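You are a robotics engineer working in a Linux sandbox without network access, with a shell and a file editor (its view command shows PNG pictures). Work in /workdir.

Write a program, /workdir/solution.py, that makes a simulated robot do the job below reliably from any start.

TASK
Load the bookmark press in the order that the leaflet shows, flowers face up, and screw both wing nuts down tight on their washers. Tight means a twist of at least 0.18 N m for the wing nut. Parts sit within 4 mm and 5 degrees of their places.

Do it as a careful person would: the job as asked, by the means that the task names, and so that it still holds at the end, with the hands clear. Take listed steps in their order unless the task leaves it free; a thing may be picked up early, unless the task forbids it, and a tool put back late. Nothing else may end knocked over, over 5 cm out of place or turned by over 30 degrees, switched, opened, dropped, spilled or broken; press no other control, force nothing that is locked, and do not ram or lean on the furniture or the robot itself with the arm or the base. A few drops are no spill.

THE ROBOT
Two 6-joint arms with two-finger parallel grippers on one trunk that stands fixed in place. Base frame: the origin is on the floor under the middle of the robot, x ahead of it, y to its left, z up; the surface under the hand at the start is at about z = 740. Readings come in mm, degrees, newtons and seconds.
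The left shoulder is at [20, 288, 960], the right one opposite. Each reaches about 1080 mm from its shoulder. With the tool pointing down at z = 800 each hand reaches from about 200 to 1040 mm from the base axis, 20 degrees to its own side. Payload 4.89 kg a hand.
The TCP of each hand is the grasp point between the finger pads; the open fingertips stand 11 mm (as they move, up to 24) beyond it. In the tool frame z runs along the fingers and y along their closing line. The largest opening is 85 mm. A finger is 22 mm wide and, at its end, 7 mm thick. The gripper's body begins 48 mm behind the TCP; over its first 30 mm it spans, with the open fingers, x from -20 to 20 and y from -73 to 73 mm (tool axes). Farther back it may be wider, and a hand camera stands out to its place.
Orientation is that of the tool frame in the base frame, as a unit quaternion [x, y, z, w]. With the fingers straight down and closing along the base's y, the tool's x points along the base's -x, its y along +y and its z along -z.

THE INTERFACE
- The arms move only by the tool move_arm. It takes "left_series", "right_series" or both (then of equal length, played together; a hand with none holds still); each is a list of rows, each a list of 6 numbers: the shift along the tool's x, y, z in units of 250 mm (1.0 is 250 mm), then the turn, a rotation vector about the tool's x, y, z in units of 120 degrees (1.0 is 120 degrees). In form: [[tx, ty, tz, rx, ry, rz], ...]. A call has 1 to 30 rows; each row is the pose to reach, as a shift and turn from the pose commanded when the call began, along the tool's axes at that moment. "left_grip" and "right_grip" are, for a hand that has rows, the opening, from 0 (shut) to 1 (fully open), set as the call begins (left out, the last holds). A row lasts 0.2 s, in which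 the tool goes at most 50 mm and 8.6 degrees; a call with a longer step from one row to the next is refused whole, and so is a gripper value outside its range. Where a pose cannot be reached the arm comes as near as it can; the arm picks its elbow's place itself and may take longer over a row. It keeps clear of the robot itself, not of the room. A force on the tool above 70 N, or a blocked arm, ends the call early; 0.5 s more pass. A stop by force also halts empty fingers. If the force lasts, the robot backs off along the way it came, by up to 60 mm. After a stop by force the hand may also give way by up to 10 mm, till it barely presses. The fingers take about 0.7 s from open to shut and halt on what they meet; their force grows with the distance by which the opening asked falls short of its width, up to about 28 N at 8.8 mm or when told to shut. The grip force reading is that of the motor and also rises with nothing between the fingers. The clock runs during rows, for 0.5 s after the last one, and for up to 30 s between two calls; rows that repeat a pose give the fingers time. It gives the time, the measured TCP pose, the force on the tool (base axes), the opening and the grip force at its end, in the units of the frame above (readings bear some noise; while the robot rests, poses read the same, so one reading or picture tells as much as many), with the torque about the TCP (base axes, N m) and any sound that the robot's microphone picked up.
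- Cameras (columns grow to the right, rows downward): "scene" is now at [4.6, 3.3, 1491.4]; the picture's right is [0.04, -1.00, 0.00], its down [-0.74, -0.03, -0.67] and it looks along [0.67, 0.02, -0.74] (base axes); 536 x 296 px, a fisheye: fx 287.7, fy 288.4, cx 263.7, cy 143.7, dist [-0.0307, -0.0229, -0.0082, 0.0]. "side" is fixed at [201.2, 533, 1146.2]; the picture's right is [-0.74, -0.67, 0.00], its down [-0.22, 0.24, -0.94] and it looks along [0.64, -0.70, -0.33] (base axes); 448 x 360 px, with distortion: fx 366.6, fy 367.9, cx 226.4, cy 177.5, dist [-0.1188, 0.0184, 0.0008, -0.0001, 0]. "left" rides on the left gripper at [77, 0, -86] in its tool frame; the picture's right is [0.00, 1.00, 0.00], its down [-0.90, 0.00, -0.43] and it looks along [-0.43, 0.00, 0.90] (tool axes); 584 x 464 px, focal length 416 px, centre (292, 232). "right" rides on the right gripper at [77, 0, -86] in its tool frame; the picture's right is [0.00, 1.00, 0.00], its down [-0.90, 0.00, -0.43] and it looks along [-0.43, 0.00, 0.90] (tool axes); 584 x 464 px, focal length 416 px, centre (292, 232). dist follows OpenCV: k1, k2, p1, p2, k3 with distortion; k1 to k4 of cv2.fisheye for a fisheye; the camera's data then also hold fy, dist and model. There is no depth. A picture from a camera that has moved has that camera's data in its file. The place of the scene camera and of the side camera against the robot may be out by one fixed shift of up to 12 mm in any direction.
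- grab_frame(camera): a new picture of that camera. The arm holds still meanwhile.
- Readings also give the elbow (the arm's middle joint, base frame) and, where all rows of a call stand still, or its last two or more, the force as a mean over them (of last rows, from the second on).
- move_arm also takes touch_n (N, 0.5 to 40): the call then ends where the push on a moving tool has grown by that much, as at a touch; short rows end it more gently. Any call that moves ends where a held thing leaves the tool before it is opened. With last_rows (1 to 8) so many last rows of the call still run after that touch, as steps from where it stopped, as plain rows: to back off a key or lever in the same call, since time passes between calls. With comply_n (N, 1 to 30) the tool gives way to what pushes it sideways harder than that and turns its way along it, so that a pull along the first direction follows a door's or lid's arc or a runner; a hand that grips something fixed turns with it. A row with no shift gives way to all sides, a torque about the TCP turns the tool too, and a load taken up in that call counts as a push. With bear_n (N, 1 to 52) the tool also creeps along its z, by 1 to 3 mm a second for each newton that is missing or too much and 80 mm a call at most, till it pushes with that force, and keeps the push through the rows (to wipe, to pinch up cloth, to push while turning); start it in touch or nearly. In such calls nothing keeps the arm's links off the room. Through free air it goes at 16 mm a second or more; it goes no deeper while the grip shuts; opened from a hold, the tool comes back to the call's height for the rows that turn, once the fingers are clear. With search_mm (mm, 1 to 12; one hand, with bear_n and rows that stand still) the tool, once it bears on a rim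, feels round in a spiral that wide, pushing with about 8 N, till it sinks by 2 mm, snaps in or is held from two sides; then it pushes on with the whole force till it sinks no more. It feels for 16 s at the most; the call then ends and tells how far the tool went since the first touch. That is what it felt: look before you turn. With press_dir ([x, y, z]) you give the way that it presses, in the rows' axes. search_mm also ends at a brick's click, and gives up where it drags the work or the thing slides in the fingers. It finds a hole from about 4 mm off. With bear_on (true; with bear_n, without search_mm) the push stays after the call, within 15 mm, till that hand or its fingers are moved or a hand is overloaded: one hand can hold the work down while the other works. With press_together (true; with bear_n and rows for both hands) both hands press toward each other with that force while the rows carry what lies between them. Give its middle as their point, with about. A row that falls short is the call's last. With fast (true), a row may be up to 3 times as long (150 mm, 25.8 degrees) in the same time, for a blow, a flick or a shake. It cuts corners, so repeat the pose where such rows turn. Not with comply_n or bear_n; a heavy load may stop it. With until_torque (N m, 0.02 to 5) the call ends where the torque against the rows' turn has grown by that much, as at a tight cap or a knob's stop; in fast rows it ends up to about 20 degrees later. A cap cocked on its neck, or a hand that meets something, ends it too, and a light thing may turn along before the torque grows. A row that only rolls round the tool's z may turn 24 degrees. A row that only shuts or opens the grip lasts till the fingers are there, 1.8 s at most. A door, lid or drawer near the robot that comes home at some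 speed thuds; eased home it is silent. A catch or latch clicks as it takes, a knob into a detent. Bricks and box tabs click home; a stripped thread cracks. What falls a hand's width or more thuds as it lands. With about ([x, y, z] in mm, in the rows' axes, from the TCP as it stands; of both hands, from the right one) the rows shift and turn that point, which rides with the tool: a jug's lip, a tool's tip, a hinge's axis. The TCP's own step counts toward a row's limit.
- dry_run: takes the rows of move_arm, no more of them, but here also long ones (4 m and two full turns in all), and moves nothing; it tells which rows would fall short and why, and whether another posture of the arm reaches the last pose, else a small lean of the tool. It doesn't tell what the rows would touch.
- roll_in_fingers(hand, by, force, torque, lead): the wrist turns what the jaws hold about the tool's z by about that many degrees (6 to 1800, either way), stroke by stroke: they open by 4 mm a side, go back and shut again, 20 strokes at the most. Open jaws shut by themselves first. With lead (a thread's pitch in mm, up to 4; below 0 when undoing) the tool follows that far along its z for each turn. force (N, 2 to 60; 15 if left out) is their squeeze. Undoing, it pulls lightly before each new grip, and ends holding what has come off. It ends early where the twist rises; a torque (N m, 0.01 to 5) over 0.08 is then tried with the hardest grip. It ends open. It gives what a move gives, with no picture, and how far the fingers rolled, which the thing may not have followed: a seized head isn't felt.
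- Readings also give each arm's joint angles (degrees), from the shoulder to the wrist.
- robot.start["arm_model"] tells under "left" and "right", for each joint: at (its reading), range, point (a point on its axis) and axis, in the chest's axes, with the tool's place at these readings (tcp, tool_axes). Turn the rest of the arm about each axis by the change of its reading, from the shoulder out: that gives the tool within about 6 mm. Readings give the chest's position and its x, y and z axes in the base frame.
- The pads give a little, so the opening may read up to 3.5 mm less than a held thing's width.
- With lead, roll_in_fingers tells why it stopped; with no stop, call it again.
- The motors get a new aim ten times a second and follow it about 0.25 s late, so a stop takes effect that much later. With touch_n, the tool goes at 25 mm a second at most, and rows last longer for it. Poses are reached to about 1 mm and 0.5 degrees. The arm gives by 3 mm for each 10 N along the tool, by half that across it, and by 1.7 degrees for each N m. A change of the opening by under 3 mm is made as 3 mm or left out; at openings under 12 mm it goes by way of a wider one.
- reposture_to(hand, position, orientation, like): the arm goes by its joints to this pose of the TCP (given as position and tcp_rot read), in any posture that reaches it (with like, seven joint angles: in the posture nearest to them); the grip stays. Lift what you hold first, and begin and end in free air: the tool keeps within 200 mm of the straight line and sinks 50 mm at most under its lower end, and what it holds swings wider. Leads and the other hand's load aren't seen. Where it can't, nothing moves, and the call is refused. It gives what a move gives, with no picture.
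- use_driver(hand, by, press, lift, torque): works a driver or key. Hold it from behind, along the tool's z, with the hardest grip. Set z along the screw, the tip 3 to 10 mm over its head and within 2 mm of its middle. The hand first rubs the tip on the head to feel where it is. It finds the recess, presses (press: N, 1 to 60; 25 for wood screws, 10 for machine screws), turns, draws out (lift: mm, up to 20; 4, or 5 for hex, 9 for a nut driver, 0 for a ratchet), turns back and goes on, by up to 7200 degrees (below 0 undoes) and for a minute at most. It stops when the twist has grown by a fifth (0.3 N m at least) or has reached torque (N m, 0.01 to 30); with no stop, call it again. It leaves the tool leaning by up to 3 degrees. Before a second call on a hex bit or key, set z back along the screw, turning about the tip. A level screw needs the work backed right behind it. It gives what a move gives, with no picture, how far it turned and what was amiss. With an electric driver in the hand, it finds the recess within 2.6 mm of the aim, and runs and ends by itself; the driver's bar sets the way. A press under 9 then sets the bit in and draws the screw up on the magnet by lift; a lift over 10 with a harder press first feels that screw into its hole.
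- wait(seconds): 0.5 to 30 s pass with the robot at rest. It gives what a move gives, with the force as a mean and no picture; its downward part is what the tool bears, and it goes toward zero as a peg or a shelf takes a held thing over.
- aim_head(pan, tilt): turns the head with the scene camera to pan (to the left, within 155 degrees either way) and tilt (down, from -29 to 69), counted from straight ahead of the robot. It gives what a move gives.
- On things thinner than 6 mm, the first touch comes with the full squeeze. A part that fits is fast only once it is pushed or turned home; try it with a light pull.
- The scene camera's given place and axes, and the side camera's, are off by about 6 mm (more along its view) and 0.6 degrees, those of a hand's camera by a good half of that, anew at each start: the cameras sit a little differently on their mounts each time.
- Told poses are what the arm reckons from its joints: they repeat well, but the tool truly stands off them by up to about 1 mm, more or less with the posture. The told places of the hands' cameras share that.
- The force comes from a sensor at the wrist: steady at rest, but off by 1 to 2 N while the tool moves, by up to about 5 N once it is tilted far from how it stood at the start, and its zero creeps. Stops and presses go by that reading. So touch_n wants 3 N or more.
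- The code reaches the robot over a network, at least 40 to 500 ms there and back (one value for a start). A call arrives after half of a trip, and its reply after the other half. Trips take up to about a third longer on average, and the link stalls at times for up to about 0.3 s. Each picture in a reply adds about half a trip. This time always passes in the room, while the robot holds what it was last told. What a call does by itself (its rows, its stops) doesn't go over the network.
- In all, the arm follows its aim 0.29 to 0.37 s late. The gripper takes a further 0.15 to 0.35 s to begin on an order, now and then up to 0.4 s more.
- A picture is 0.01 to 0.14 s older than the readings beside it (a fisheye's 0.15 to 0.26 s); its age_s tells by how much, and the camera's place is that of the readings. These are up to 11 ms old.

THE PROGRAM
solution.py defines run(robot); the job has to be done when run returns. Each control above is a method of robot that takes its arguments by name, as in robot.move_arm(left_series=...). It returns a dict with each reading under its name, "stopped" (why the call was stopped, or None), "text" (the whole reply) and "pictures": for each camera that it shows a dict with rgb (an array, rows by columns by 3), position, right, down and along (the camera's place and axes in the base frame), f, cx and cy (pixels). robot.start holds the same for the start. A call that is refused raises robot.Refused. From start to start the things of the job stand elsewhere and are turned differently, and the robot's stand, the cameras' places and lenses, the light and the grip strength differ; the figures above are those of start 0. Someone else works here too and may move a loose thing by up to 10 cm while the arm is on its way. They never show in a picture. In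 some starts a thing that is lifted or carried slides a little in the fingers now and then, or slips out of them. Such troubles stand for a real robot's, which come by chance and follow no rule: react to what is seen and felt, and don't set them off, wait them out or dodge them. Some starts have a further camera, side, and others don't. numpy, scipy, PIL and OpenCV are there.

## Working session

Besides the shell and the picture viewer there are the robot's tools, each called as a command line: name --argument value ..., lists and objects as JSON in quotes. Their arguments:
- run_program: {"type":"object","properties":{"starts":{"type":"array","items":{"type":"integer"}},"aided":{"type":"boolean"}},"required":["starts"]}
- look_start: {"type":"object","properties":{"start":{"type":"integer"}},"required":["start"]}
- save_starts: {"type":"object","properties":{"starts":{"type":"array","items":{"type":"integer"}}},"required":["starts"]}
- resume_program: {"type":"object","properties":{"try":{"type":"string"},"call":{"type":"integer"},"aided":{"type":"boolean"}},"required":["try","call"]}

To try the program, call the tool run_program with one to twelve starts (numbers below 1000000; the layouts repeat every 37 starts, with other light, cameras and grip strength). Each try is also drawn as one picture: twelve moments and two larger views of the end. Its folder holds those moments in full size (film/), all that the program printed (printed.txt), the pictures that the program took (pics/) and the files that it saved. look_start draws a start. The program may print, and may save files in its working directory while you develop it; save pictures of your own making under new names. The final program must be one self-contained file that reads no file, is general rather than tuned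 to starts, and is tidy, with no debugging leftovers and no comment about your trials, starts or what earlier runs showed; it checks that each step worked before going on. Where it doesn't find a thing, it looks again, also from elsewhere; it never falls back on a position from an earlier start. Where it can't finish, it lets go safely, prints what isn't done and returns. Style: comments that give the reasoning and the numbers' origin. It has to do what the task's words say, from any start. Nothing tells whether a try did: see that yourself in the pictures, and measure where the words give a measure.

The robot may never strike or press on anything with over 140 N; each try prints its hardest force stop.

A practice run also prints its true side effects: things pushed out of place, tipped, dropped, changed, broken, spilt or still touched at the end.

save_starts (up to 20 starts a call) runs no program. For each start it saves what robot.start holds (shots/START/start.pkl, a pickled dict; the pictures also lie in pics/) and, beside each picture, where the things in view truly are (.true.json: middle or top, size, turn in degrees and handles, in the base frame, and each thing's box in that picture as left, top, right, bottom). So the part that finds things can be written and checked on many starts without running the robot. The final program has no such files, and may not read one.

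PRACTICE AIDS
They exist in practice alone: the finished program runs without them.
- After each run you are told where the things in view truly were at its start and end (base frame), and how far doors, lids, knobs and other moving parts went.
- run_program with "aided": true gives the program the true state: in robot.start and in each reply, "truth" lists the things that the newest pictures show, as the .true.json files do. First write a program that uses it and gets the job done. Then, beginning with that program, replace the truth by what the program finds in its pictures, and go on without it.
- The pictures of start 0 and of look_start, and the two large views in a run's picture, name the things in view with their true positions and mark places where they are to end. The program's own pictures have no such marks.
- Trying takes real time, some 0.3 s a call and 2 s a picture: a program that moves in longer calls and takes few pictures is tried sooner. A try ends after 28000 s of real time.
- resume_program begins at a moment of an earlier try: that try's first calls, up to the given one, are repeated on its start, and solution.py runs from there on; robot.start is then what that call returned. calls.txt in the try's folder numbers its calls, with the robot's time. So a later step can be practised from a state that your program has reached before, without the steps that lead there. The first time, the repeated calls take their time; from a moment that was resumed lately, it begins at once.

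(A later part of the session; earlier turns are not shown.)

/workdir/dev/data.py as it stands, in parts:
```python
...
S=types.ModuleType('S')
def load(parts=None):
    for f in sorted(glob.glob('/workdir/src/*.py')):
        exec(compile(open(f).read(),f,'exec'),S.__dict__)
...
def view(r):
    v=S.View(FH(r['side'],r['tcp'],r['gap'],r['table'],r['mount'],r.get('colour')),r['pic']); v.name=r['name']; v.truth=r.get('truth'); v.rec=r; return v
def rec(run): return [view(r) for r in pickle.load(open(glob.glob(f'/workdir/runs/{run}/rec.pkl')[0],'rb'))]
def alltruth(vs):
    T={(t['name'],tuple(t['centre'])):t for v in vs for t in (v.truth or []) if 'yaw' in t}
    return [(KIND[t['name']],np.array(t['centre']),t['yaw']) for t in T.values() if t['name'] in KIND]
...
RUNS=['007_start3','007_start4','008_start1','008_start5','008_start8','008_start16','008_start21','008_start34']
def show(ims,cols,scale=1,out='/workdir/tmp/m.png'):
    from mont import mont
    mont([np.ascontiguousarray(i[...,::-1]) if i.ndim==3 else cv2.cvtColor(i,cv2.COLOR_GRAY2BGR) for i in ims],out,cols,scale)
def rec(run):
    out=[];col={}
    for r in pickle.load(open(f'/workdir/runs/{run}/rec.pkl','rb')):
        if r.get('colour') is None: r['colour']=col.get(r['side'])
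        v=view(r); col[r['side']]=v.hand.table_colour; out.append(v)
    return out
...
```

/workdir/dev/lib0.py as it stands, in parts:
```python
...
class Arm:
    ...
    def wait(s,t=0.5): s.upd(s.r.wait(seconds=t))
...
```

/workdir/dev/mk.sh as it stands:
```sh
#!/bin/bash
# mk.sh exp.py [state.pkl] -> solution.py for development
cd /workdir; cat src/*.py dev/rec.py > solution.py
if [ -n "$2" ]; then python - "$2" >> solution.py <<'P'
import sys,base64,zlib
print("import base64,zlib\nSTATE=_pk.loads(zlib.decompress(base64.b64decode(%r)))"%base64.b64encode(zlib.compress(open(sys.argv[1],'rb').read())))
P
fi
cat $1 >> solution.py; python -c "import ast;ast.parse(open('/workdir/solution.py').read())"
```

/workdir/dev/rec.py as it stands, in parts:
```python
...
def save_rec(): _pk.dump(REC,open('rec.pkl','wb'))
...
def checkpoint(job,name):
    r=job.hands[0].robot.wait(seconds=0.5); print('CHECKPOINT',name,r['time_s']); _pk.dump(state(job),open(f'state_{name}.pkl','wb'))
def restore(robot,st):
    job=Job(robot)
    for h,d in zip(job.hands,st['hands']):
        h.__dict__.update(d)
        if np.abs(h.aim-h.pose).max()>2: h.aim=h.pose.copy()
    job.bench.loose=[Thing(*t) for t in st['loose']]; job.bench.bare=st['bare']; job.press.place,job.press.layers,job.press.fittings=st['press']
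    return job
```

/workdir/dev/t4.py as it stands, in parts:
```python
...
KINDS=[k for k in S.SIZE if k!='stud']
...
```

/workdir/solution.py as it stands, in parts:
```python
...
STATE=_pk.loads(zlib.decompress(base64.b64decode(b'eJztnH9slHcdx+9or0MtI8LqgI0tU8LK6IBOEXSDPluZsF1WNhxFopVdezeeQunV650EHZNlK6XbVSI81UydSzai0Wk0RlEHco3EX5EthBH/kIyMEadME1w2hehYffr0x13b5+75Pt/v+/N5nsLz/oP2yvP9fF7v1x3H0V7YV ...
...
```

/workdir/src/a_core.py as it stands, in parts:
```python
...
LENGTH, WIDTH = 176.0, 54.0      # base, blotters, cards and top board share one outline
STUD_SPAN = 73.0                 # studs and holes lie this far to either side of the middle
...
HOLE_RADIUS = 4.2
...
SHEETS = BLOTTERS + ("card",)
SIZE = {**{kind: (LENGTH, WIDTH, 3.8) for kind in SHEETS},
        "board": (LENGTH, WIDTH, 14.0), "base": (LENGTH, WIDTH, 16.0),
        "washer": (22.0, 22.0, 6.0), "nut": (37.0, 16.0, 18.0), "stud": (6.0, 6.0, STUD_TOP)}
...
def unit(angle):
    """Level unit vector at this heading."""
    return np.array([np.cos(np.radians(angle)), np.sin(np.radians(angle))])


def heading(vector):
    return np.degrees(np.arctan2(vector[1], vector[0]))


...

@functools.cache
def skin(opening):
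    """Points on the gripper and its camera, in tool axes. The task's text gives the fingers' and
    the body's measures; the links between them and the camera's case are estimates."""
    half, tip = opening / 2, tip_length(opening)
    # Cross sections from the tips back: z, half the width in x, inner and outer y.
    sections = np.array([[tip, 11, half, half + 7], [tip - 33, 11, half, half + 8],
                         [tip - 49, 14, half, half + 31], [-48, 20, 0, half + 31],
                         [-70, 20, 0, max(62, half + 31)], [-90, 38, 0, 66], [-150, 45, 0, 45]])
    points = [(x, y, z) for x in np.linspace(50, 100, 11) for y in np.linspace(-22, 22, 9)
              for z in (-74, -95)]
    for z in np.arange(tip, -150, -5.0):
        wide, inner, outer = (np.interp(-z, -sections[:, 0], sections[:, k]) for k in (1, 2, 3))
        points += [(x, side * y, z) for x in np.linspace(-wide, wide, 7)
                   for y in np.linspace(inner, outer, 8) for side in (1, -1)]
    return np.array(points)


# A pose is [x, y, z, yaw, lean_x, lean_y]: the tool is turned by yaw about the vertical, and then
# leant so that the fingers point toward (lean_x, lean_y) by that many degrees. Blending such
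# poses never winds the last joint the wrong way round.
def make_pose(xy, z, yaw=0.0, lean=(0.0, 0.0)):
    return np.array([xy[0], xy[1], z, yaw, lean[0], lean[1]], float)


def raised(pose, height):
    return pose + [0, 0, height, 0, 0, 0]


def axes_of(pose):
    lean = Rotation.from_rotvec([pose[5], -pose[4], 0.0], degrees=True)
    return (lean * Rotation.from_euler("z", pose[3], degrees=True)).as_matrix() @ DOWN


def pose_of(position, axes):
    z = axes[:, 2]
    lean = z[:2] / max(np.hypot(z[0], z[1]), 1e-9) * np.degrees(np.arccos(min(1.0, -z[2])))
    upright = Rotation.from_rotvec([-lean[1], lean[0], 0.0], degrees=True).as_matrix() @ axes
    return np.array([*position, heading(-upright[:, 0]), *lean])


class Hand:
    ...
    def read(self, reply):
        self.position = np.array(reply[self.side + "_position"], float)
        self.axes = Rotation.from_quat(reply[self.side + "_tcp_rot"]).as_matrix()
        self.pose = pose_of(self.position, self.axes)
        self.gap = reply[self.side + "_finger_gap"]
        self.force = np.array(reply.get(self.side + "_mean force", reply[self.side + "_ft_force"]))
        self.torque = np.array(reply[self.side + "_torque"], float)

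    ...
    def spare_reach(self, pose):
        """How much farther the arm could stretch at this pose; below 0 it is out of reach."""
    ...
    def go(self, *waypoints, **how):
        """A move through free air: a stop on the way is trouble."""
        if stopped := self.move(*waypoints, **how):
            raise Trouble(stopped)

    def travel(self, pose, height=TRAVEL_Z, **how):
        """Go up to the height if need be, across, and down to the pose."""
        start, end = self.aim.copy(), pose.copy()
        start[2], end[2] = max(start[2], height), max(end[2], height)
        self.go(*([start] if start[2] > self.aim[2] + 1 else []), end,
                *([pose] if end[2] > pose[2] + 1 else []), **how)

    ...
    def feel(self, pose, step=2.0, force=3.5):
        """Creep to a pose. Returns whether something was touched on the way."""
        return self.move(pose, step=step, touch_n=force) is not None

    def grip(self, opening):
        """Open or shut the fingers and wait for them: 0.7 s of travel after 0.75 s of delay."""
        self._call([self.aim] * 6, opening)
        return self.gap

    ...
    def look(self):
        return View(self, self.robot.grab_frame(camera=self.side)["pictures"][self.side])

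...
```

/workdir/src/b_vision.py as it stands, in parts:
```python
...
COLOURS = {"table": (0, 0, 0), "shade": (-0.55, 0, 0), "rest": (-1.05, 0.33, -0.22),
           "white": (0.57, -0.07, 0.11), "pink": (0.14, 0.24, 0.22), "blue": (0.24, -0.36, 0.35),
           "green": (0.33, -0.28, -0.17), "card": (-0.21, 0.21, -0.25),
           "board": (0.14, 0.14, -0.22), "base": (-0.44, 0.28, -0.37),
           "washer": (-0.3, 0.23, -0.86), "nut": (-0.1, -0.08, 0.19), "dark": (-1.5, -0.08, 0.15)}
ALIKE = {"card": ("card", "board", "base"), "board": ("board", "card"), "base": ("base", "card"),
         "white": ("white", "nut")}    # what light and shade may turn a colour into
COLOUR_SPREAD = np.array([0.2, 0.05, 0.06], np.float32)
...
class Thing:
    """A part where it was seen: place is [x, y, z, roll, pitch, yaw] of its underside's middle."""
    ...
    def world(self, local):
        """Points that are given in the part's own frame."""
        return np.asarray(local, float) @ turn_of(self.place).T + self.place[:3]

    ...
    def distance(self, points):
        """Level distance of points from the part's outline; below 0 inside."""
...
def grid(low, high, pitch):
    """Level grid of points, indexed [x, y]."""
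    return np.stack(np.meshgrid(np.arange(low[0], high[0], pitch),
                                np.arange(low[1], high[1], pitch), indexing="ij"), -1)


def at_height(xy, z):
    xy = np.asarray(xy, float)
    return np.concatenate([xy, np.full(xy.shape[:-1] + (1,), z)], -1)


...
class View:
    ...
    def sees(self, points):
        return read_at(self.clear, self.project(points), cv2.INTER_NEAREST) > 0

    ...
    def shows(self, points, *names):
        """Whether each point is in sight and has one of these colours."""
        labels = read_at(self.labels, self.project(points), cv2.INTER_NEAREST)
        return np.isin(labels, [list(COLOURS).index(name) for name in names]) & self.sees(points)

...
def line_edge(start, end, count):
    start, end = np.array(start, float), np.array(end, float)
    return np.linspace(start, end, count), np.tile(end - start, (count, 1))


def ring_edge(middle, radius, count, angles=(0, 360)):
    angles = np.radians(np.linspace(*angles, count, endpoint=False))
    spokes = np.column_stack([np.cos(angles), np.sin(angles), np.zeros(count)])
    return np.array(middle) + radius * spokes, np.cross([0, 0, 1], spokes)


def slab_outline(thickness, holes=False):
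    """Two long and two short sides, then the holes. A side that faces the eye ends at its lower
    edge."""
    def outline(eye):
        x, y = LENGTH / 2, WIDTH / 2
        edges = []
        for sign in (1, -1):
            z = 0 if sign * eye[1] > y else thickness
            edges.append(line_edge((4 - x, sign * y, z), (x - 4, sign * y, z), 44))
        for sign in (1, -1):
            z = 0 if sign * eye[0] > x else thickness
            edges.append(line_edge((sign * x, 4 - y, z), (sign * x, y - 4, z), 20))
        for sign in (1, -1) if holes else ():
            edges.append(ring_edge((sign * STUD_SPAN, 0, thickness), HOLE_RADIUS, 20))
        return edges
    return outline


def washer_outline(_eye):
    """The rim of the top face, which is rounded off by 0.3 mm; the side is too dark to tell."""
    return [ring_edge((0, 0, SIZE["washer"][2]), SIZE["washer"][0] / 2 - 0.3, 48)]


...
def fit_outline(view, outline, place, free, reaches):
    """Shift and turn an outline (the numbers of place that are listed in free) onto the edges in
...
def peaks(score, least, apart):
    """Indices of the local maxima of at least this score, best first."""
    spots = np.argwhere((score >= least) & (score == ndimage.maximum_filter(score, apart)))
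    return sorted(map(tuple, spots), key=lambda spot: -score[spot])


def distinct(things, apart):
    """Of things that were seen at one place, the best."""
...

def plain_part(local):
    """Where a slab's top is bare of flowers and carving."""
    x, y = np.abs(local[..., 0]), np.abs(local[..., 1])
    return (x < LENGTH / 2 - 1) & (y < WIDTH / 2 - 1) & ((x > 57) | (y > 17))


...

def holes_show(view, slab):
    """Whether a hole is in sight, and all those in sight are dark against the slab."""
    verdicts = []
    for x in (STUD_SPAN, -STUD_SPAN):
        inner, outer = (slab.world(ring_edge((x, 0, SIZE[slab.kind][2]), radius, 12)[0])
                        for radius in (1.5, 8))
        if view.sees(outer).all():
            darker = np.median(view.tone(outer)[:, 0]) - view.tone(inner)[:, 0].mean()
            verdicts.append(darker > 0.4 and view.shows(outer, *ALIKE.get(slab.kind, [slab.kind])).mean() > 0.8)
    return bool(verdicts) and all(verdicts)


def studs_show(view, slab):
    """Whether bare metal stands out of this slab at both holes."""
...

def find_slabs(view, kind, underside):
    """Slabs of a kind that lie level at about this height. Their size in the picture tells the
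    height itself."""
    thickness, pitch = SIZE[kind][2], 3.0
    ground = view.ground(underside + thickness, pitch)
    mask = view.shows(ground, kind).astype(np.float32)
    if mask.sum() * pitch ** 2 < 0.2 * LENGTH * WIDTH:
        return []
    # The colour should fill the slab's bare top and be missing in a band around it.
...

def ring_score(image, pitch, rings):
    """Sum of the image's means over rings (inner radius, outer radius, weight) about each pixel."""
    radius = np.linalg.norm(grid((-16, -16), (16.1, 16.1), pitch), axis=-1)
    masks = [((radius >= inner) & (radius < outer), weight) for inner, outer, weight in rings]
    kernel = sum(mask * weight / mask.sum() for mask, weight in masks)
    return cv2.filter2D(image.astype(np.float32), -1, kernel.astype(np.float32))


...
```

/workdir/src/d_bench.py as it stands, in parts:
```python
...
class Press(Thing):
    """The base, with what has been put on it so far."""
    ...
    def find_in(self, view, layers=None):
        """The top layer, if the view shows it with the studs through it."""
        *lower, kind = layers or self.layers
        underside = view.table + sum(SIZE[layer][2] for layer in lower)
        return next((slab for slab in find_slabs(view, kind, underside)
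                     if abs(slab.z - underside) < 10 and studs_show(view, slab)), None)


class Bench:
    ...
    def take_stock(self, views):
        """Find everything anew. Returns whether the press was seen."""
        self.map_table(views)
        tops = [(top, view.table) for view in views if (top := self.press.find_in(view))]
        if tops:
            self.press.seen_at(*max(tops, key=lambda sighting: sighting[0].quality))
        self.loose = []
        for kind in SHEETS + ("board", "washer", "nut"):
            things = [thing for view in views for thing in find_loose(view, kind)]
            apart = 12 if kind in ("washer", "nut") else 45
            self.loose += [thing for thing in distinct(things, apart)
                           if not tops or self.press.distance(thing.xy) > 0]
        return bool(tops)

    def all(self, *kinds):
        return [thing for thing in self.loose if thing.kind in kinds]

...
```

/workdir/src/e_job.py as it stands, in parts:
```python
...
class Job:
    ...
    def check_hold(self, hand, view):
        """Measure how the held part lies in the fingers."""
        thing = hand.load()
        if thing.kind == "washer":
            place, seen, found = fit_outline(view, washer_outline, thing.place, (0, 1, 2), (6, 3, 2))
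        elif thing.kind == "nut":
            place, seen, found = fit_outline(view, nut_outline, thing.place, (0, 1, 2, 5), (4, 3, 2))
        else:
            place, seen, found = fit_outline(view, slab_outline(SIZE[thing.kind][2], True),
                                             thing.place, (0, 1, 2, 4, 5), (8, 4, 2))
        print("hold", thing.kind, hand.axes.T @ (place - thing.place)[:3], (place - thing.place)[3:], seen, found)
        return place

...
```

```bash
cd /workdir; python - <<'E'
s=open('/workdir/src/b_vision.py').read()
old=s[s.index("def plain_part"):s.index("def holes_show")]
new='''def face_of(view, slab):
    """The kind that a slab's top face looks like, and whether it bears flowers or carving."""
    local = grid((-84, -24), (85, 25), 3)
    points = slab.world(at_height(local, SIZE[slab.kind][2]))
    x, y = np.abs(local[..., 0]), np.abs(local[..., 1])
    tones, seen = view.tone(points) / COLOUR_SPREAD, view.sees(points)
    margin, middle = seen & (y > 17), seen & (x < 50) & (y < 10)
    if min(margin.sum(), middle.sum()) < 40:
        return None, False
    tone = np.median(tones[margin], 0)
    share = (np.linalg.norm(tones[middle] - tone, axis=1) > 2.2).mean()
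    STAT.append((slab.kind, share, tone * COLOUR_SPREAD))
    adorned = share > 0.15
    # Card and board are much alike in colour, but only the board is carved.
    names = [name for name in COLOURS if name not in (("card", "base") if adorned else ("board",))]
    return min(names, key=lambda name: np.linalg.norm(tone - COLOURS[name] / COLOUR_SPREAD)), adorned
STAT=[]

'''
s=s.replace(old,new)
old=s[s.index("def find_slabs"):s.index("def ring_score")]
new='''@functools.cache
def slab_kernel(angle, pitch):
    """Weights for a slab's colour: wanted just inside its outline, unwanted just outside. The
    two ends count as much as the two long sides."""
    local = grid((-102, -102), (103, 103), pitch) @ np.array([unit(angle), unit(angle + 90)]).T
    beyond = np.abs(local) - [LENGTH / 2, WIDTH / 2]
    kernel = 0
    for across, along in ((0, 1), (1, 0)):
        for low, high, weight in ((-9, -1, 0.5), (2, 9, -0.5)):
            band = (low < beyond[..., across]) & (beyond[..., across] < high) & (beyond[..., along] < 0)
            kernel = kernel + band * weight / band.sum()
    return kernel.astype(np.float32)


def find_slabs(view, kind, underside):
    """Slabs of a kind that lie level at about this height. Their size in the picture tells the
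    height itself."""
    thickness, pitch = SIZE[kind][2], 3.0
    ground = view.ground(underside + thickness, pitch)
    mask = view.shows(ground, kind).astype(np.float32)
    if mask.sum() * pitch ** 2 < 0.1 * LENGTH * WIDTH:
        return []
    mask = np.maximum(mask, 0.7 * view.shows(ground, *ALIKE.get(kind, ())), dtype=np.float32)
    angles = range(-90, 90, 4)
    scores = [cv2.filter2D(mask, -1, slab_kernel(angle, pitch), borderType=cv2.BORDER_CONSTANT)
              for angle in angles]
    things = []
    for spot in peaks(np.max(scores, 0), 0.35, 15)[:8]:
        angle = angles[np.argmax([score[spot] for score in scores])]
        per_mm = view.focal / np.linalg.norm(ground[spot] - view.position)
        place, seen, found = fit_outline(
            view, slab_outline(thickness), [*ground[spot][:2], underside, 0, 0, angle],
            (0, 1, 2, 5), (6 * per_mm, 3 * per_mm, 3, 2))
        slab, in_sight = Thing(kind, place, (seen * found).mean() + 0.1 * per_mm), seen > 0.3
        if (in_sight[:2].all() and in_sight[2:].any() and found[in_sight].min() > 0.4
                and abs(slab.z - underside) < 25 and face_of(view, slab)[0] == kind):
            things.append(slab)
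    return distinct(things, 30)


'''
s=s.replace(old,new)
open('/workdir/src/b_vision.py','w').write(s)
E
cd dev; cat >> t4.py <<'E'
for k in KINDS[:7]:
    a=np.array([[s[1],*s[2]] for s in S.STAT if s[0]==k]); print(k,np.percentile(a[:,0],[0,5,25,50,75,95,100]))
for r in('009_start6','009_start25','011_start6'):
    for v in rec(r):
        if v.name=='look_at_press':
            P=S.Press(); P.place,P.layers=v.rec['press']; t=P.find_in(v); print(P.layers[-1],None if t is None else round(t.top-v.table-(P.top-P.z),1),end='; ')
E
python t4.py | tail -36
```

```text
FALSE 008_start1 2 survey card [990.33 111.72 741.95   0.     0.   -89.66] 0.51
FALSE 008_start1 12 survey card [815.17 109.29 745.7    0.     0.   -87.71] 0.57
FALSE 008_start5 2 survey card [932.76 107.35 743.64   0.     0.   -91.09] 0.51
FALSE 008_start5 4 cal card [774.25 103.82 734.43   0.     0.   -88.91] 0.72
FALSE 008_start8 14 cal card [ 764.53 -464.84  732.89    0.      0.    -83.66] 0.71
FALSE 008_start16 2 survey card [929.56 122.   744.44   0.     0.    79.03] 0.53
FALSE 008_start16 9 survey card [ 924.21 -339.7   744.06    0.      0.    -87.96] 0.69
FALSE 008_start16 26 top board white [840.48 143.12 743.32   0.     0.    80.96] 0.59
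FALSE 008_start21 1 survey board [929.35 -81.8  718.72   0.     0.   -86.47] 0.71
FALSE 008_start21 2 survey card [760.89 153.89 742.63   0.     0.   -88.19] 0.74
FALSE 008_start21 2 survey card [ 750.35 -307.78  744.38    0.      0.     85.49] 0.6
FALSE 008_start21 9 survey card [ 922.05 -319.88  744.57    0.      0.     83.52] 0.69
FALSE 008_start21 12 survey nut [843.03  -8.64 740.     0.     0.    53.54] 0.59
FALSE 008_start21 20 base card [ 918.13 -325.38  747.44    0.      0.     83.65] 0.59
FALSE 008_start21 25 wing nut board [924.35 -69.55 732.19   0.     0.   -86.5 ] 0.75
0.5603796029702212
white 31 mean [ 0.24  0.48 -0.41 -0.06] sd [0.92 0.94 1.32 0.26] max [2.54 3.23 3.65 0.53] missed 0 / 10 []
pink 50 mean [ 0.05  0.12  0.08 -0.05] sd [0.37 0.57 0.75 0.26] max [1.01 1.45 3.73 0.55] missed 0 / 15 []
blue 27 mean [ 0.05 -0.69 -0.37 -0.08] sd [0.87 0.94 1.33 0.29] max [2.28 3.05 4.5  0.58] missed 0 / 8 []
green 52 mean [-0.25  0.16 -0.11  0.  ] sd [0.36 0.57 0.44 0.22] max [0.95 2.68 1.65 0.41] missed 0 / 10 []
card 92 mean [ 0.56  0.11 -1.12 -0.01] sd [0.79 1.24 1.19 0.25] max [3.21 3.84 5.24 0.55] missed 2 / 37 [('start1', 1, 395), ('start8', 0, 390)]
board 37 mean [ 0.77 -0.33 -1.2  -0.16] sd [1.06 0.99 1.5  0.25] max [3.61 2.46 4.78 0.56] missed 1 / 17 [('start21', 11, 373)]
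base 22 mean [ 0.38  0.03 -1.99  0.08] sd [0.77 0.6  0.41 0.29] max [2.13 1.07 2.59 0.46] missed 4 / 20 [('start5', 12, 397), ('start8', 12, 391), ('start21', 2, 384), ('start34', 12, 354)]
washer 85 mean [-0.59  0.03  0.    0.  ] sd [0.54 0.83 0.   0.  ] max [2.1  3.01 0.   0.  ] missed 0 / 70 []
nut 91 mean [-0.17 -0.23  0.   -0.85] sd [0.44 0.56 0.   8.37] max [ 1.87  1.17  0.   80.1 ] missed 0 / 75 []
white [0.32 0.47 0.62 0.67 0.69 0.7  0.73]
pink [0.08 0.49 0.58 0.58 0.59 0.6  0.63]
blue [0.65 0.67 0.72 0.73 0.73 0.89 0.96]
green [0.48 0.53 0.68 0.68 0.7  0.75 0.89]
card [0.   0.   0.   0.   0.   0.4  0.59]
board [0.   0.   0.   0.4  0.43 0.5  1.  ]
base [0.   0.   0.   0.   0.   0.   0.02]
base -1.6; pink 0.2; card 0.0; blue 0.2; green 0.4; card 0.2; card 0.6; board 0.2; base -0.9; pink 1.1; card 0.7; green 1.2; blue 1.6; card 1.0; card 1.5; board 0.9; board 0.2; 
```

```bash
cd /workdir; python - <<'E'
s=open('/workdir/src/b_vision.py').read()
s=s.replace("    STAT.append((slab.kind, share, tone * COLOUR_SPREAD))\n","").replace("STAT=[]\n","\n").replace("adorned = share > 0.15","adorned = share > 0.2")
old=s[s.index("def slab_outline"):s.index("def washer_outline")]
new='''def slab_outline(kind, holes=False):
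    """Two long and two short sides, then the holes. A side that faces the eye ends at its lower
    edge. The wooden parts have their edges rounded off."""
    thickness, bevel = SIZE[kind][2], {"base": BEV, "board": 0.25}.get(kind, 0.1)

    def outline(eye):
        x, y = LENGTH / 2 - bevel, WIDTH / 2 - bevel
        edges = []
        for sign in (1, -1):
            z = bevel if sign * eye[1] > y else thickness - bevel
            edges.append(line_edge((4 - x, sign * y, z), (x - 4, sign * y, z), 44))
        for sign in (1, -1):
            z = bevel if sign * eye[0] > x else thickness - bevel
            edges.append(line_edge((sign * x, 4 - y, z), (sign * x, y - 4, z), 20))
        for sign in (1, -1) if holes else ():
            edges.append(ring_edge((sign * STUD_SPAN, 0, thickness), HOLE_RADIUS, 20))
        return edges
    return outline
BEV=0.5

'''
s=s.replace(old,new).replace("view, slab_outline(thickness), [","view, slab_outline(kind), [")
open('/workdir/src/b_vision.py','w').write(s)
s=open('/workdir/src/e_job.py').read()
s=s.replace("slab_outline(SIZE[thing.kind][2], True)","slab_outline(thing.kind, True)")
open('/workdir/src/e_job.py','w').write(s)
s=open('/workdir/src/d_bench.py').read()
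s=s.replace("self.press.distance(thing.xy) > 0]","self.press.distance(thing.xy) > 6]")
open('/workdir/src/d_bench.py','w').write(s)
E
cd dev; cat > t5.py <<'E'
from data import *
V=[(v,[t for t in alltruth(vs) if t[0]=='base'][0]) for vs in map(crec,RUNS[2:]) for v in vs if v.name in('survey','base','studs')]
for th,bev in((16,0),(16,.3),(16,.6),(14,0)):
    S.BEV=bev; S.SIZE['base']=(176,54,th); o=[]
    for v,t in V:
        p,seen,found=S.fit_outline(v,S.slab_outline('base'),[*t[1][:2],740,0,0,t[2]],(0,1,2,5),(4,3,2))
        if seen.min()>.6: o.append([p[2]-740,*found,S.studs_show(v,S.Thing('base',p)),S.face_of(v,S.Thing('base',p))[0]=='base',len(S.find_slabs(v,'base',740))])
    print(th,bev,len(o),np.mean(o,0),np.std(o,0)[0])
E
python t5.py; cd ..; dev/mk.sh dev/e2.py runs/009_start6/state_stacked.pkl
```

```text
16 0 26 [-2.52  0.82  0.93  0.86  0.93  0.92  1.    0.81] 1.9741591956422802
16 0.3 26 [-0.64  0.98  1.    0.84  0.93  0.96  1.    0.96] 0.639972809991799
16 0.6 26 [1.48 0.96 0.99 0.73 0.93 0.96 1.   0.81] 1.279843893452911
14 0 26 [-0.24  0.99  0.98  0.86  0.93  1.    1.    1.  ] 1.0342474016195735
```

resume_program --try "010_start6" --call 243

```text
start 6: the program ran to its end; ended at 546 s after 33 calls; force stops 0; side effects: bp nut0 is still touched; picture: runs/012_start6/film.png
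truly, at the start (base frame, mm): press base middle [827.0, -91.0, 781.0], turned 88.0 degrees; white blotter middle [855.0, 117.0, 751.0], turned -88.0 degrees; cover card middle [940.0, 118.0, 751.0], turned -90.0 degrees; pink blotter middle [684.0, -412.0, 751.0], turned -82.0 degrees; cover card middle [768.0, -398.0, 751.0], turned -80.0 degrees; blue blotter middle [852.0, -385.0, 751.0], turned -80.0 degrees; cover card middle [935.0, -371.0, 751.0], turned -82.0 degrees; green blotter middle [685.0, 114.0, 751.0], turned -90.0 degrees; cover card middle [770.0, 115.0, 751.0], turned -88.0 degrees; top board middle [913.0, -164.0, 747.0], turned -85.0 degrees; thick washer middle [675.0, -170.0, 743.0], turned -80.0 degrees; thick washer middle [759.0, -221.0, 743.0], turned -15.0 degrees; wing nut middle [752.0, -74.0, 749.0], turned -22.0 degrees; wing nut middle [690.0, -266.0, 749.0], turned -47.0 degrees; batten rest middle [815.0, -391.0, 744.0], turned -81.0 degrees; viola seed tin middle [758.0, -600.0, 748.0], turned -82.0 degrees
truly, at the end (base frame, mm): press base middle [827.0, -92.0, 781.0], turned 88.0 degrees; white blotter middle [855.0, 117.0, 751.0], turned -88.0 degrees; cover card middle [940.0, 118.0, 751.0], turned -90.0 degrees; pink blotter middle [827.0, -92.0, 758.0], turned -92.0 degrees; cover card middle [827.0, -92.0, 762.0], turned -92.0 degrees; blue blotter middle [826.0, -91.0, 766.0], turned -92.0 degrees; cover card middle [827.0, -91.0, 774.0], turned -92.0 degrees; green blotter middle [826.0, -91.0, 770.0], turned -92.0 degrees; cover card middle [827.0, -91.0, 777.0], turned -92.0 degrees; top board middle [828.0, -91.0, 786.0], turned -92.0 degrees; thick washer middle [824.0, -164.0, 797.0], turned -79.0 degrees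; wing nut middle [824.0, -165.0, 822.0], turned -130.0 degrees; wing nut middle [690.0, -266.0, 749.0], turned -47.0 degrees; batten rest middle [815.0, -391.0, 744.0], turned -81.0 degrees; batten rest middle [817.0, 116.0, 744.0], turned -89.0 degrees; leaflet middle [1116.0, -252.0, 873.0], turned -88.0 degrees
press board [828.15 -90.48 781.14   0.     0.   -91.95] 1.7383362757179839
CHECKPOINT washers 491.4
pick nut [752.66 -73.9  740.6    0.     0.   -21.94] miss [-0.56  0.1  -0.15  0.38  0.    0.  ] gap 15.6 [ 0.3  -0.88 -0.45]
hold nut [ 1.98 -0.12 -2.3 ] [ 0.    0.   -0.87] [1.   0.58 1.  ] [1.   0.79 0.75]
stud [-1.39 -0.41] [0.97 0.8 ] 35.247147 14.441401
miss [ 0.12  0.71  0.4   0.    0.08 -0.24]
CHECKPOINT nut 530.0
touch False -7.002650222848047 [-0.88 -0.76  0.24] [ 0.11 -0.05  0.02]
0 None [ 823.7  -164.6   839.3    35.17    0.07   -0.22] -7.5004602864719345 [-1.38 -1.24  5.78] [0.1  0.06 0.03] 15.6
1 None [ 823.9  -164.3   838.9   -20.04   -0.02   -0.11] -7.899747755582098 [-0.85 -1.39  5.49] [0.13 0.1  0.03] 15.6
2 None [ 824.2  -164.1   838.7   -74.89    0.      0.  ] -8.099999999999909 [-1.08 -1.72  6.74] [0.16 0.04 0.04] 15.6
3 None [ 824.4  -164.3   838.6  -129.84    0.      0.  ] -8.199999999999932 [-0.62 -1.11  6.64] [0.09 0.15 0.03] 15.6
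pull False -7.998933489031629 [ 0.85 -0.45 -2.11] 15.6
```

```bash
cd /workdir/dev; tail -12 ../runs/012_start6/calls.txt | tr '\n' ';'; cat > t5.py <<'E'
from data import *
vs=rec('012_start6'); print([v.name for v in vs])
show([cv2.resize(v.rgb[200:380,200:380],None,fx=1.6,fy=1.6,interpolation=cv2.INTER_CUBIC) for v in vs[2:]],5,1)
E
python t5.py; sed -i 's/{"base": BEV, "board": 0.25}.get(kind, 0.1)/{"base": 0.35, "board": 0.25}.get(kind, 0.1)/; /^BEV=0.5/s/.*//' ../src/b_vision.py
```

```text
265 528.7 s move_arm;266 528.8 s grab_frame;267 530.0 s wait;268 533.4 s move_arm;269 533.5 s grab_frame;270 536.1 s move_arm;271 538.7 s move_arm;272 541.3 s move_arm;273 543.9 s move_arm;274 544.0 s grab_frame;275 546.2 s move_arm;276 546.3 s grab_frame;['look_at_press', 'look_at', 'over', 'above', 'touch', 'turned', 'pulled']
```

View /workdir/tmp/m.png

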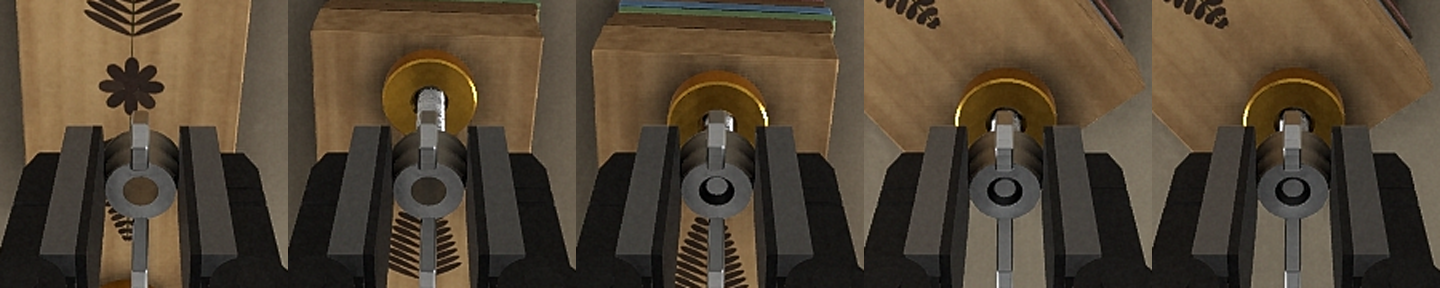

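```bash
cd /workdir; cat >> dev/rec.py <<'E'
class Logged:
    def __init__(s,robot): s.r=robot; s.start=robot.start; s.Refused=robot.Refused; s.f=open('log.txt','w'); s.n=0
    def __getattr__(s,name):
        def call(**k):
            s.n+=1
            a={key:(f'{len(v)} rows to {np.round(np.array(v[-1])*[250,250,250,120,120,120],1).tolist()}' if key.endswith('series') else v) for key,v in k.items()}
            where=[f.function for f in inspect.stack()[1:7] if f.function not in('_call','move','go','_look','run','<module>')]
            s.f.write(f'#{s.n} {"<".join(where[:3])} {name} {a}\n')
            r=getattr(s.r,name)(**k); s.last=r
            if name!='grab_frame':
                side='left' if 'left_series' in k else 'right'
                notes=[l for l in r['text'].split('\n') if not l.startswith(('left_','right_','time_s','chest','head'))]
                s.f.write(f"   t={r['time_s']} p={pose_of(r[side+'_position'],Rotation.from_quat(r[side+'_tcp_rot']).as_matrix()).round(1)} F={r[side+'_ft_force']} T={r[side+'_torque']} gap={r[side+'_finger_gap']} {notes}\n")
            s.f.flush(); return r
        return call
E
cat > dev/e3.py <<'E'
def roll(hand,angle,step,opening=None,dz=0,**stops):
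    n=int(np.ceil(abs(angle)/step)); rows=[[0,0,0,0,0,angle*k/n/120] for k in range(1,n+1)]+[[0,0,0,0,0,angle/120]]
    call={hand.side+'_series':rows,**stops}
    r=hand.robot.move_arm(**call); hand.read(r); hand.aim=hand.pose.copy(); return r['stopped']
def run(robot):
    robot=Logged(robot)
    job=restore(robot,STATE); L,R=job.hands; P=job.press; top=R.table+81
    try:
        R.aim=R.pose.copy(); xy=R.position[:2].copy(); z=R.position[2]+0.5
        R.grip(44); roll(R,-180,24); 
        for k in range(34):
            p=make_pose(xy,z,R.pose[3]); R.go(p); R.grip(0); y0=R.pose[3]; g=R.gap
            s=roll(R,180,24 if k<24 else 8,until_torque=0.15)
            print(k,'%.1f %.1f z %.1f'%(y0,R.pose[3],R.load().z-top),R.force,R.torque,g,R.gap,s)
            if s: break
            z-=0.5; R.grip(44); roll(R,-180,24)
        checkpoint(job,'seated'); R.look('seated')
        for k in range(6):
            roll(R,2,2); r=robot.wait(seconds=1); R.read(r); print('%.1f'%R.pose[3],R.force,R.torque,R.gap)
        R.look('more')
    except Exception: traceback.print_exc(file=__import__('sys').stdout)
    save_rec()
E
dev/mk.sh dev/e3.py runs/012_start6/state_nut.pkl
```

```text
(no output)
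```

resume_program --try "012_start6" --call 275

```text
start 6: the program ran to its end; ended at 768 s after 100 calls; force stops 0; side effects: bp nut0 is still touched; picture: runs/013_start6/film.png
truly, at the start (base frame, mm): press base middle [827.0, -91.0, 781.0], turned 88.0 degrees; white blotter middle [855.0, 117.0, 751.0], turned -88.0 degrees; cover card middle [940.0, 118.0, 751.0], turned -90.0 degrees; pink blotter middle [684.0, -412.0, 751.0], turned -82.0 degrees; cover card middle [768.0, -398.0, 751.0], turned -80.0 degrees; blue blotter middle [852.0, -385.0, 751.0], turned -80.0 degrees; cover card middle [935.0, -371.0, 751.0], turned -82.0 degrees; green blotter middle [685.0, 114.0, 751.0], turned -90.0 degrees; cover card middle [770.0, 115.0, 751.0], turned -88.0 degrees; top board middle [913.0, -164.0, 747.0], turned -85.0 degrees; thick washer middle [675.0, -170.0, 743.0], turned -80.0 degrees; thick washer middle [759.0, -221.0, 743.0], turned -15.0 degrees; wing nut middle [752.0, -74.0, 749.0], turned -22.0 degrees; wing nut middle [690.0, -266.0, 749.0], turned -47.0 degrees; batten rest middle [815.0, -391.0, 744.0], turned -81.0 degrees; viola seed tin middle [758.0, -600.0, 748.0], turned -82.0 degrees
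truly, at the end (base frame, mm): press base middle [863.0, -103.0, 781.0], turned 57.0 degrees; white blotter middle [855.0, 117.0, 751.0], turned -88.0 degrees; cover card middle [940.0, 118.0, 751.0], turned -90.0 degrees; pink blotter middle [864.0, -104.0, 758.0], turned -123.0 degrees; cover card middle [864.0, -104.0, 762.0], turned -123.0 degrees; blue blotter middle [863.0, -103.0, 766.0], turned -124.0 degrees; cover card middle [864.0, -103.0, 773.0], turned -124.0 degrees; green blotter middle [863.0, -103.0, 770.0], turned -124.0 degrees; cover card middle [864.0, -104.0, 777.0], turned -124.0 degrees; top board middle [865.0, -104.0, 786.0], turned -124.0 degrees; thick washer middle [823.0, -164.0, 796.0], turned -111.0 degrees; wing nut middle [823.0, -164.0, 817.0], turned 64.0 degrees; wing nut middle [685.0, -264.0, 749.0], turned -38.0 degrees; batten rest middle [815.0, -391.0, 744.0], turned -81.0 degrees; batten rest middle [817.0, 116.0, 744.0], turned -89.0 degrees; leaflet middle [1116.0, -252.0, 873.0], turned -88.0 degrees
0 49.9 -129.9 z -8.1 [-0.3 -0.4 -0.1] [0.06 0.01 0.03] 15.6 15.6 None
1 50.1 -129.6 z -8.9 [ 0.1  0.  -0.3] [ 0.02 -0.01  0.01] 15.6 15.6 None
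2 50.2 -130.1 z -8.7 [-0.4 -0.3 -0.7] [ 0.05 -0.09  0.02] 15.6 15.6 None
3 49.9 -129.6 z -9.3 [-1.   0.  -0.4] [ 0.04 -0.08  0.02] 15.6 15.6 None
4 49.8 -129.9 z -9.6 [-1.2 -1.9 -0.4] [ 0.12 -0.07  0.04] 15.6 15.6 None
5 50.1 -129.9 z -11.0 [ 0.2 -0.8 -0.4] [0.07 0.02 0.02] 15.6 15.6 None
6 49.9 -129.9 z -11.3 [ 0.7 -0.8 -0.6] [ 0.12 -0.01  0.02] 15.6 15.6 None
7 49.8 -129.9 z -10.9 [-0.3 -0.5  0.1] [-0.01 -0.03  0.  ] 15.6 15.6 None
8 49.9 -129.8 z -12.0 [ 0.7 -1.1  0. ] [ 0.08 -0.02  0.02] 15.6 15.6 None
9 50.1 -129.9 z -12.2 [-1.1 -0.1 -0.4] [ 0.04 -0.04  0.02] 15.6 15.6 None
10 50.1 -129.7 z -13.0 [-0.5 -1.  -0.1] [ 0.1  -0.02  0.12] 15.6 14.4 None
11 50.1 -129.9 z -13.0 [ 0.6 -1.  -0.3] [0.07 0.01 0.12] 14.4 14.4 None
12 50.2 -129.6 z -13.8 [ 1.1 -0.1 -0.6] [0.09 0.05 0.09] 14.4 14.4 None
13 50.3 -129.6 z -14.7 [0.6 0.  0.1] [0.03 0.   0.13] 14.8 14.4 None
14 50.1 -129.7 z -14.4 [-0.4 -0.4 -0.1] [ 0.04 -0.02  0.13] 14.4 14.4 None
15 50.1 -129.6 z -14.8 [ 0.5 -0.5 -0.2] [0.02 0.   0.14] 14.4 14.4 None
16 50.2 -129.6 z -15.4 [ 0.5 -0.6 -0.3] [0.09 0.08 0.03] 14.4 14.8 stopped in row 9 (right hand): the torque grew by the amount asked; the commanded pose is now the measured one
CHECKPOINT seated 751.3
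-131.5 [-0.14 -0.1   0.  ] [0.08 0.06 0.11] 14.8
-133.3 [-0.19 -0.72 -0.32] [0.15 0.   0.11] 14.8
-135.5 [ 0.5  -0.5   0.44] [0.05 0.07 0.11] 14.8
-137.3 [-0.07  0.26  0.06] [0.06 0.03 0.1 ] 14.8
-139.3 [-0.15  0.39 -0.28] [-0.06 -0.03  0.11] 14.8
-141.4 [ 0.32 -0.18 -0.12] [0.03 0.03 0.1 ] 14.8
```

```bash
cd /workdir
sed -i 's/(LENGTH, WIDTH, 3.8) for kind/(LENGTH, WIDTH, 3.9) for kind/' src/a_core.py
cat > dev/e3.py <<'E'
def roll(hand,angle,step,opening=None,dz=0,**stops):
    n=int(np.ceil(abs(angle)/step)); rows=[[0,0,0,0,0,angle*k/n/120] for k in range(1,n+1)]+[[0,0,0,0,0,angle/120]]
    call={hand.side+'_series':rows,**stops}
    r=hand.robot.move_arm(**call); hand.read(r); hand.aim=hand.pose.copy(); return r['stopped']
def run(robot):
    robot=Logged(robot)
    job=restore(robot,STATE); L,R=job.hands; P=job.press; top=R.table+81
    try:
        R.aim=R.pose.copy(); xy=R.position[:2].copy(); z=R.position[2]+1.5
        R.grip(44); roll(R,-180,24); 
        away=unit(P.yaw); p=make_pose((0,0),0,heading(-away),-25*away); p[:3]=[*(P.xy+70*away),L.table+31]-axes_of(p)[:,2]*20
        print(L.spare_reach(p)); L.travel(raised(p,70),opening=80); print(L.feel(p,step=5),L.pose-p); print(L.grip(0),L.force)
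        for k in range(14):
            p=make_pose(xy,z,R.pose[3]); R.go(p); R.grip(0); y0=R.pose[3]; g=R.gap
            s=roll(R,180,24 if k<8 else 8,until_torque=0.08)
            print(k,'%.1f %.1f z %.1f'%(y0,R.pose[3],R.load().z-top),R.force,R.torque,g,R.gap,s)
            if s: break
            z-=0.5; R.grip(44); roll(R,-180,24)
        checkpoint(job,'seated'); R.look('seated')
        for k in range(30):
            roll(R,3,3); r=robot.wait(seconds=0.5); R.read(r); print('%.1f'%R.pose[3],R.torque[2],R.gap,end='; ')
            if R.torque[2]>1.0: break
        R.look('more')
    except Exception: traceback.print_exc(file=__import__('sys').stdout)
    save_rec()
E
dev/mk.sh dev/e3.py runs/012_start6/state_nut.pkl
```

```text
(no output)
```

resume_program --try "012_start6" --call 275

```text
start 6: the program ran to its end; ended at 751 s after 99 calls; force stops 0; side effects: bp blue is still touched; bp card2 is still touched; bp green is still touched; bp card3 is still touched; bp top is still touched; bp nut0 is still touched; picture: runs/014_start6/film.png
truly, at the start (base frame, mm): press base middle [827.0, -91.0, 781.0], turned 88.0 degrees; white blotter middle [855.0, 117.0, 751.0], turned -88.0 degrees; cover card middle [940.0, 118.0, 751.0], turned -90.0 degrees; pink blotter middle [684.0, -412.0, 751.0], turned -82.0 degrees; cover card middle [768.0, -398.0, 751.0], turned -80.0 degrees; blue blotter middle [852.0, -385.0, 751.0], turned -80.0 degrees; cover card middle [935.0, -371.0, 751.0], turned -82.0 degrees; green blotter middle [685.0, 114.0, 751.0], turned -90.0 degrees; cover card middle [770.0, 115.0, 751.0], turned -88.0 degrees; top board middle [913.0, -164.0, 747.0], turned -85.0 degrees; thick washer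 middle [675.0, -170.0, 743.0], turned -80.0 degrees; thick washer middle [759.0, -221.0, 743.0], turned -15.0 degrees; wing nut middle [752.0, -74.0, 749.0], turned -22.0 degrees; wing nut middle [690.0, -266.0, 749.0], turned -47.0 degrees; batten rest middle [815.0, -391.0, 744.0], turned -81.0 degrees; viola seed tin middle [758.0, -600.0, 748.0], turned -82.0 degrees
truly, at the end (base frame, mm): press base middle [828.0, -91.0, 781.0], turned 86.0 degrees; white blotter middle [855.0, 117.0, 751.0], turned -88.0 degrees; cover card middle [940.0, 118.0, 751.0], turned -90.0 degrees; pink blotter middle [829.0, -91.0, 758.0], turned -94.0 degrees; cover card middle [829.0, -91.0, 762.0], turned -94.0 degrees; blue blotter middle [828.0, -91.0, 766.0], turned -94.0 degrees; cover card middle [828.0, -91.0, 774.0], turned -93.0 degrees; green blotter middle [828.0, -91.0, 770.0], turned -93.0 degrees; cover card middle [828.0, -91.0, 778.0], turned -93.0 degrees; top board middle [828.0, -91.0, 787.0], turned -93.0 degrees; thick washer middle [824.0, -164.0, 797.0], turned -81.0 degrees; wing nut middle [823.0, -164.0, 817.0], turned 88.0 degrees; wing nut middle [690.0, -266.0, 749.0], turned -47.0 degrees; batten rest middle [817.0, 116.0, 744.0], turned -89.0 degrees; batten rest middle [815.0, -391.0, 744.0], turned -81.0 degrees; leaflet middle [1116.0, -252.0, 873.0], turned -88.0 degrees
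77.82431710447452
False [ 0.08 -0.42 -0.03  0.12  0.04 -0.24]
54.0 [1.04 0.46 1.2 ]
0 49.9 -129.9 z -7.2 [-0.3 -0.6 -0.2] [0.07 0.02 0.02] 15.6 15.6 None
1 50.2 -129.8 z -7.2 [ 1.3 -0.8 -0.2] [ 0.13 -0.07 -0.04] 15.6 15.6 None
2 50.1 -129.7 z -8.2 [-1.4 -1.  -0.2] [0.09 0.03 0.03] 15.6 15.6 None
3 50.1 -129.9 z -8.2 [ 0.2  2.  -0.4] [0.11 0.05 0.02] 15.6 15.6 None
4 50.2 -129.9 z -9.0 [-1.2 -3.6  0.5] [ 0.06 -0.11  0.02] 15.6 15.6 None
5 49.8 -129.9 z -10.0 [-0.4  0.  -0.2] [ 0.01 -0.02  0.03] 15.6 15.6 None
6 49.9 -129.9 z -10.2 [ 0.9 -0.6 -0.3] [0.04 0.01 0.02] 15.6 15.6 None
7 50.2 -129.8 z -10.2 [-0.7  0.1  0.3] [-0.01 -0.09  0.02] 15.6 15.6 None
8 50.1 -129.9 z -11.1 [0.7 0.1 0. ] [-0.01  0.05  0.01] 15.6 15.6 None
9 49.9 -129.9 z -11.6 [-0.4 -0.6  0. ] [ 0.06 -0.03  0.02] 15.6 15.6 None
10 50.3 -71.7 z -12.1 [ 0.   0.  -0.6] [ 0.   -0.05 -0.1 ] 15.6 15.6 stopped in row 17 (right hand): the torque grew by the amount asked; the commanded pose is now the measured one
CHECKPOINT seated 706.9
-74.2 0.09 15.6; -77.1 0.07 15.6; -80.1 0.06 15.1; -83.1 0.02 15.1; -86.1 0.02 15.1; -89.4 -0.01 14.8; -92.4 0.02 14.4; -94.9 0.11 14.4; -98.0 0.12 14.4; -101.0 0.12 14.4; -104.0 0.14 14.4; -106.8 0.17 14.8; -110.1 0.21 14.8; -112.7 0.23 14.8; -116.0 0.2 14.8; -118.6 0.35 14.8; -121.1 0.65 15.1; -123.4 0.99 16.3; -126.6 1.06 17.6;
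```

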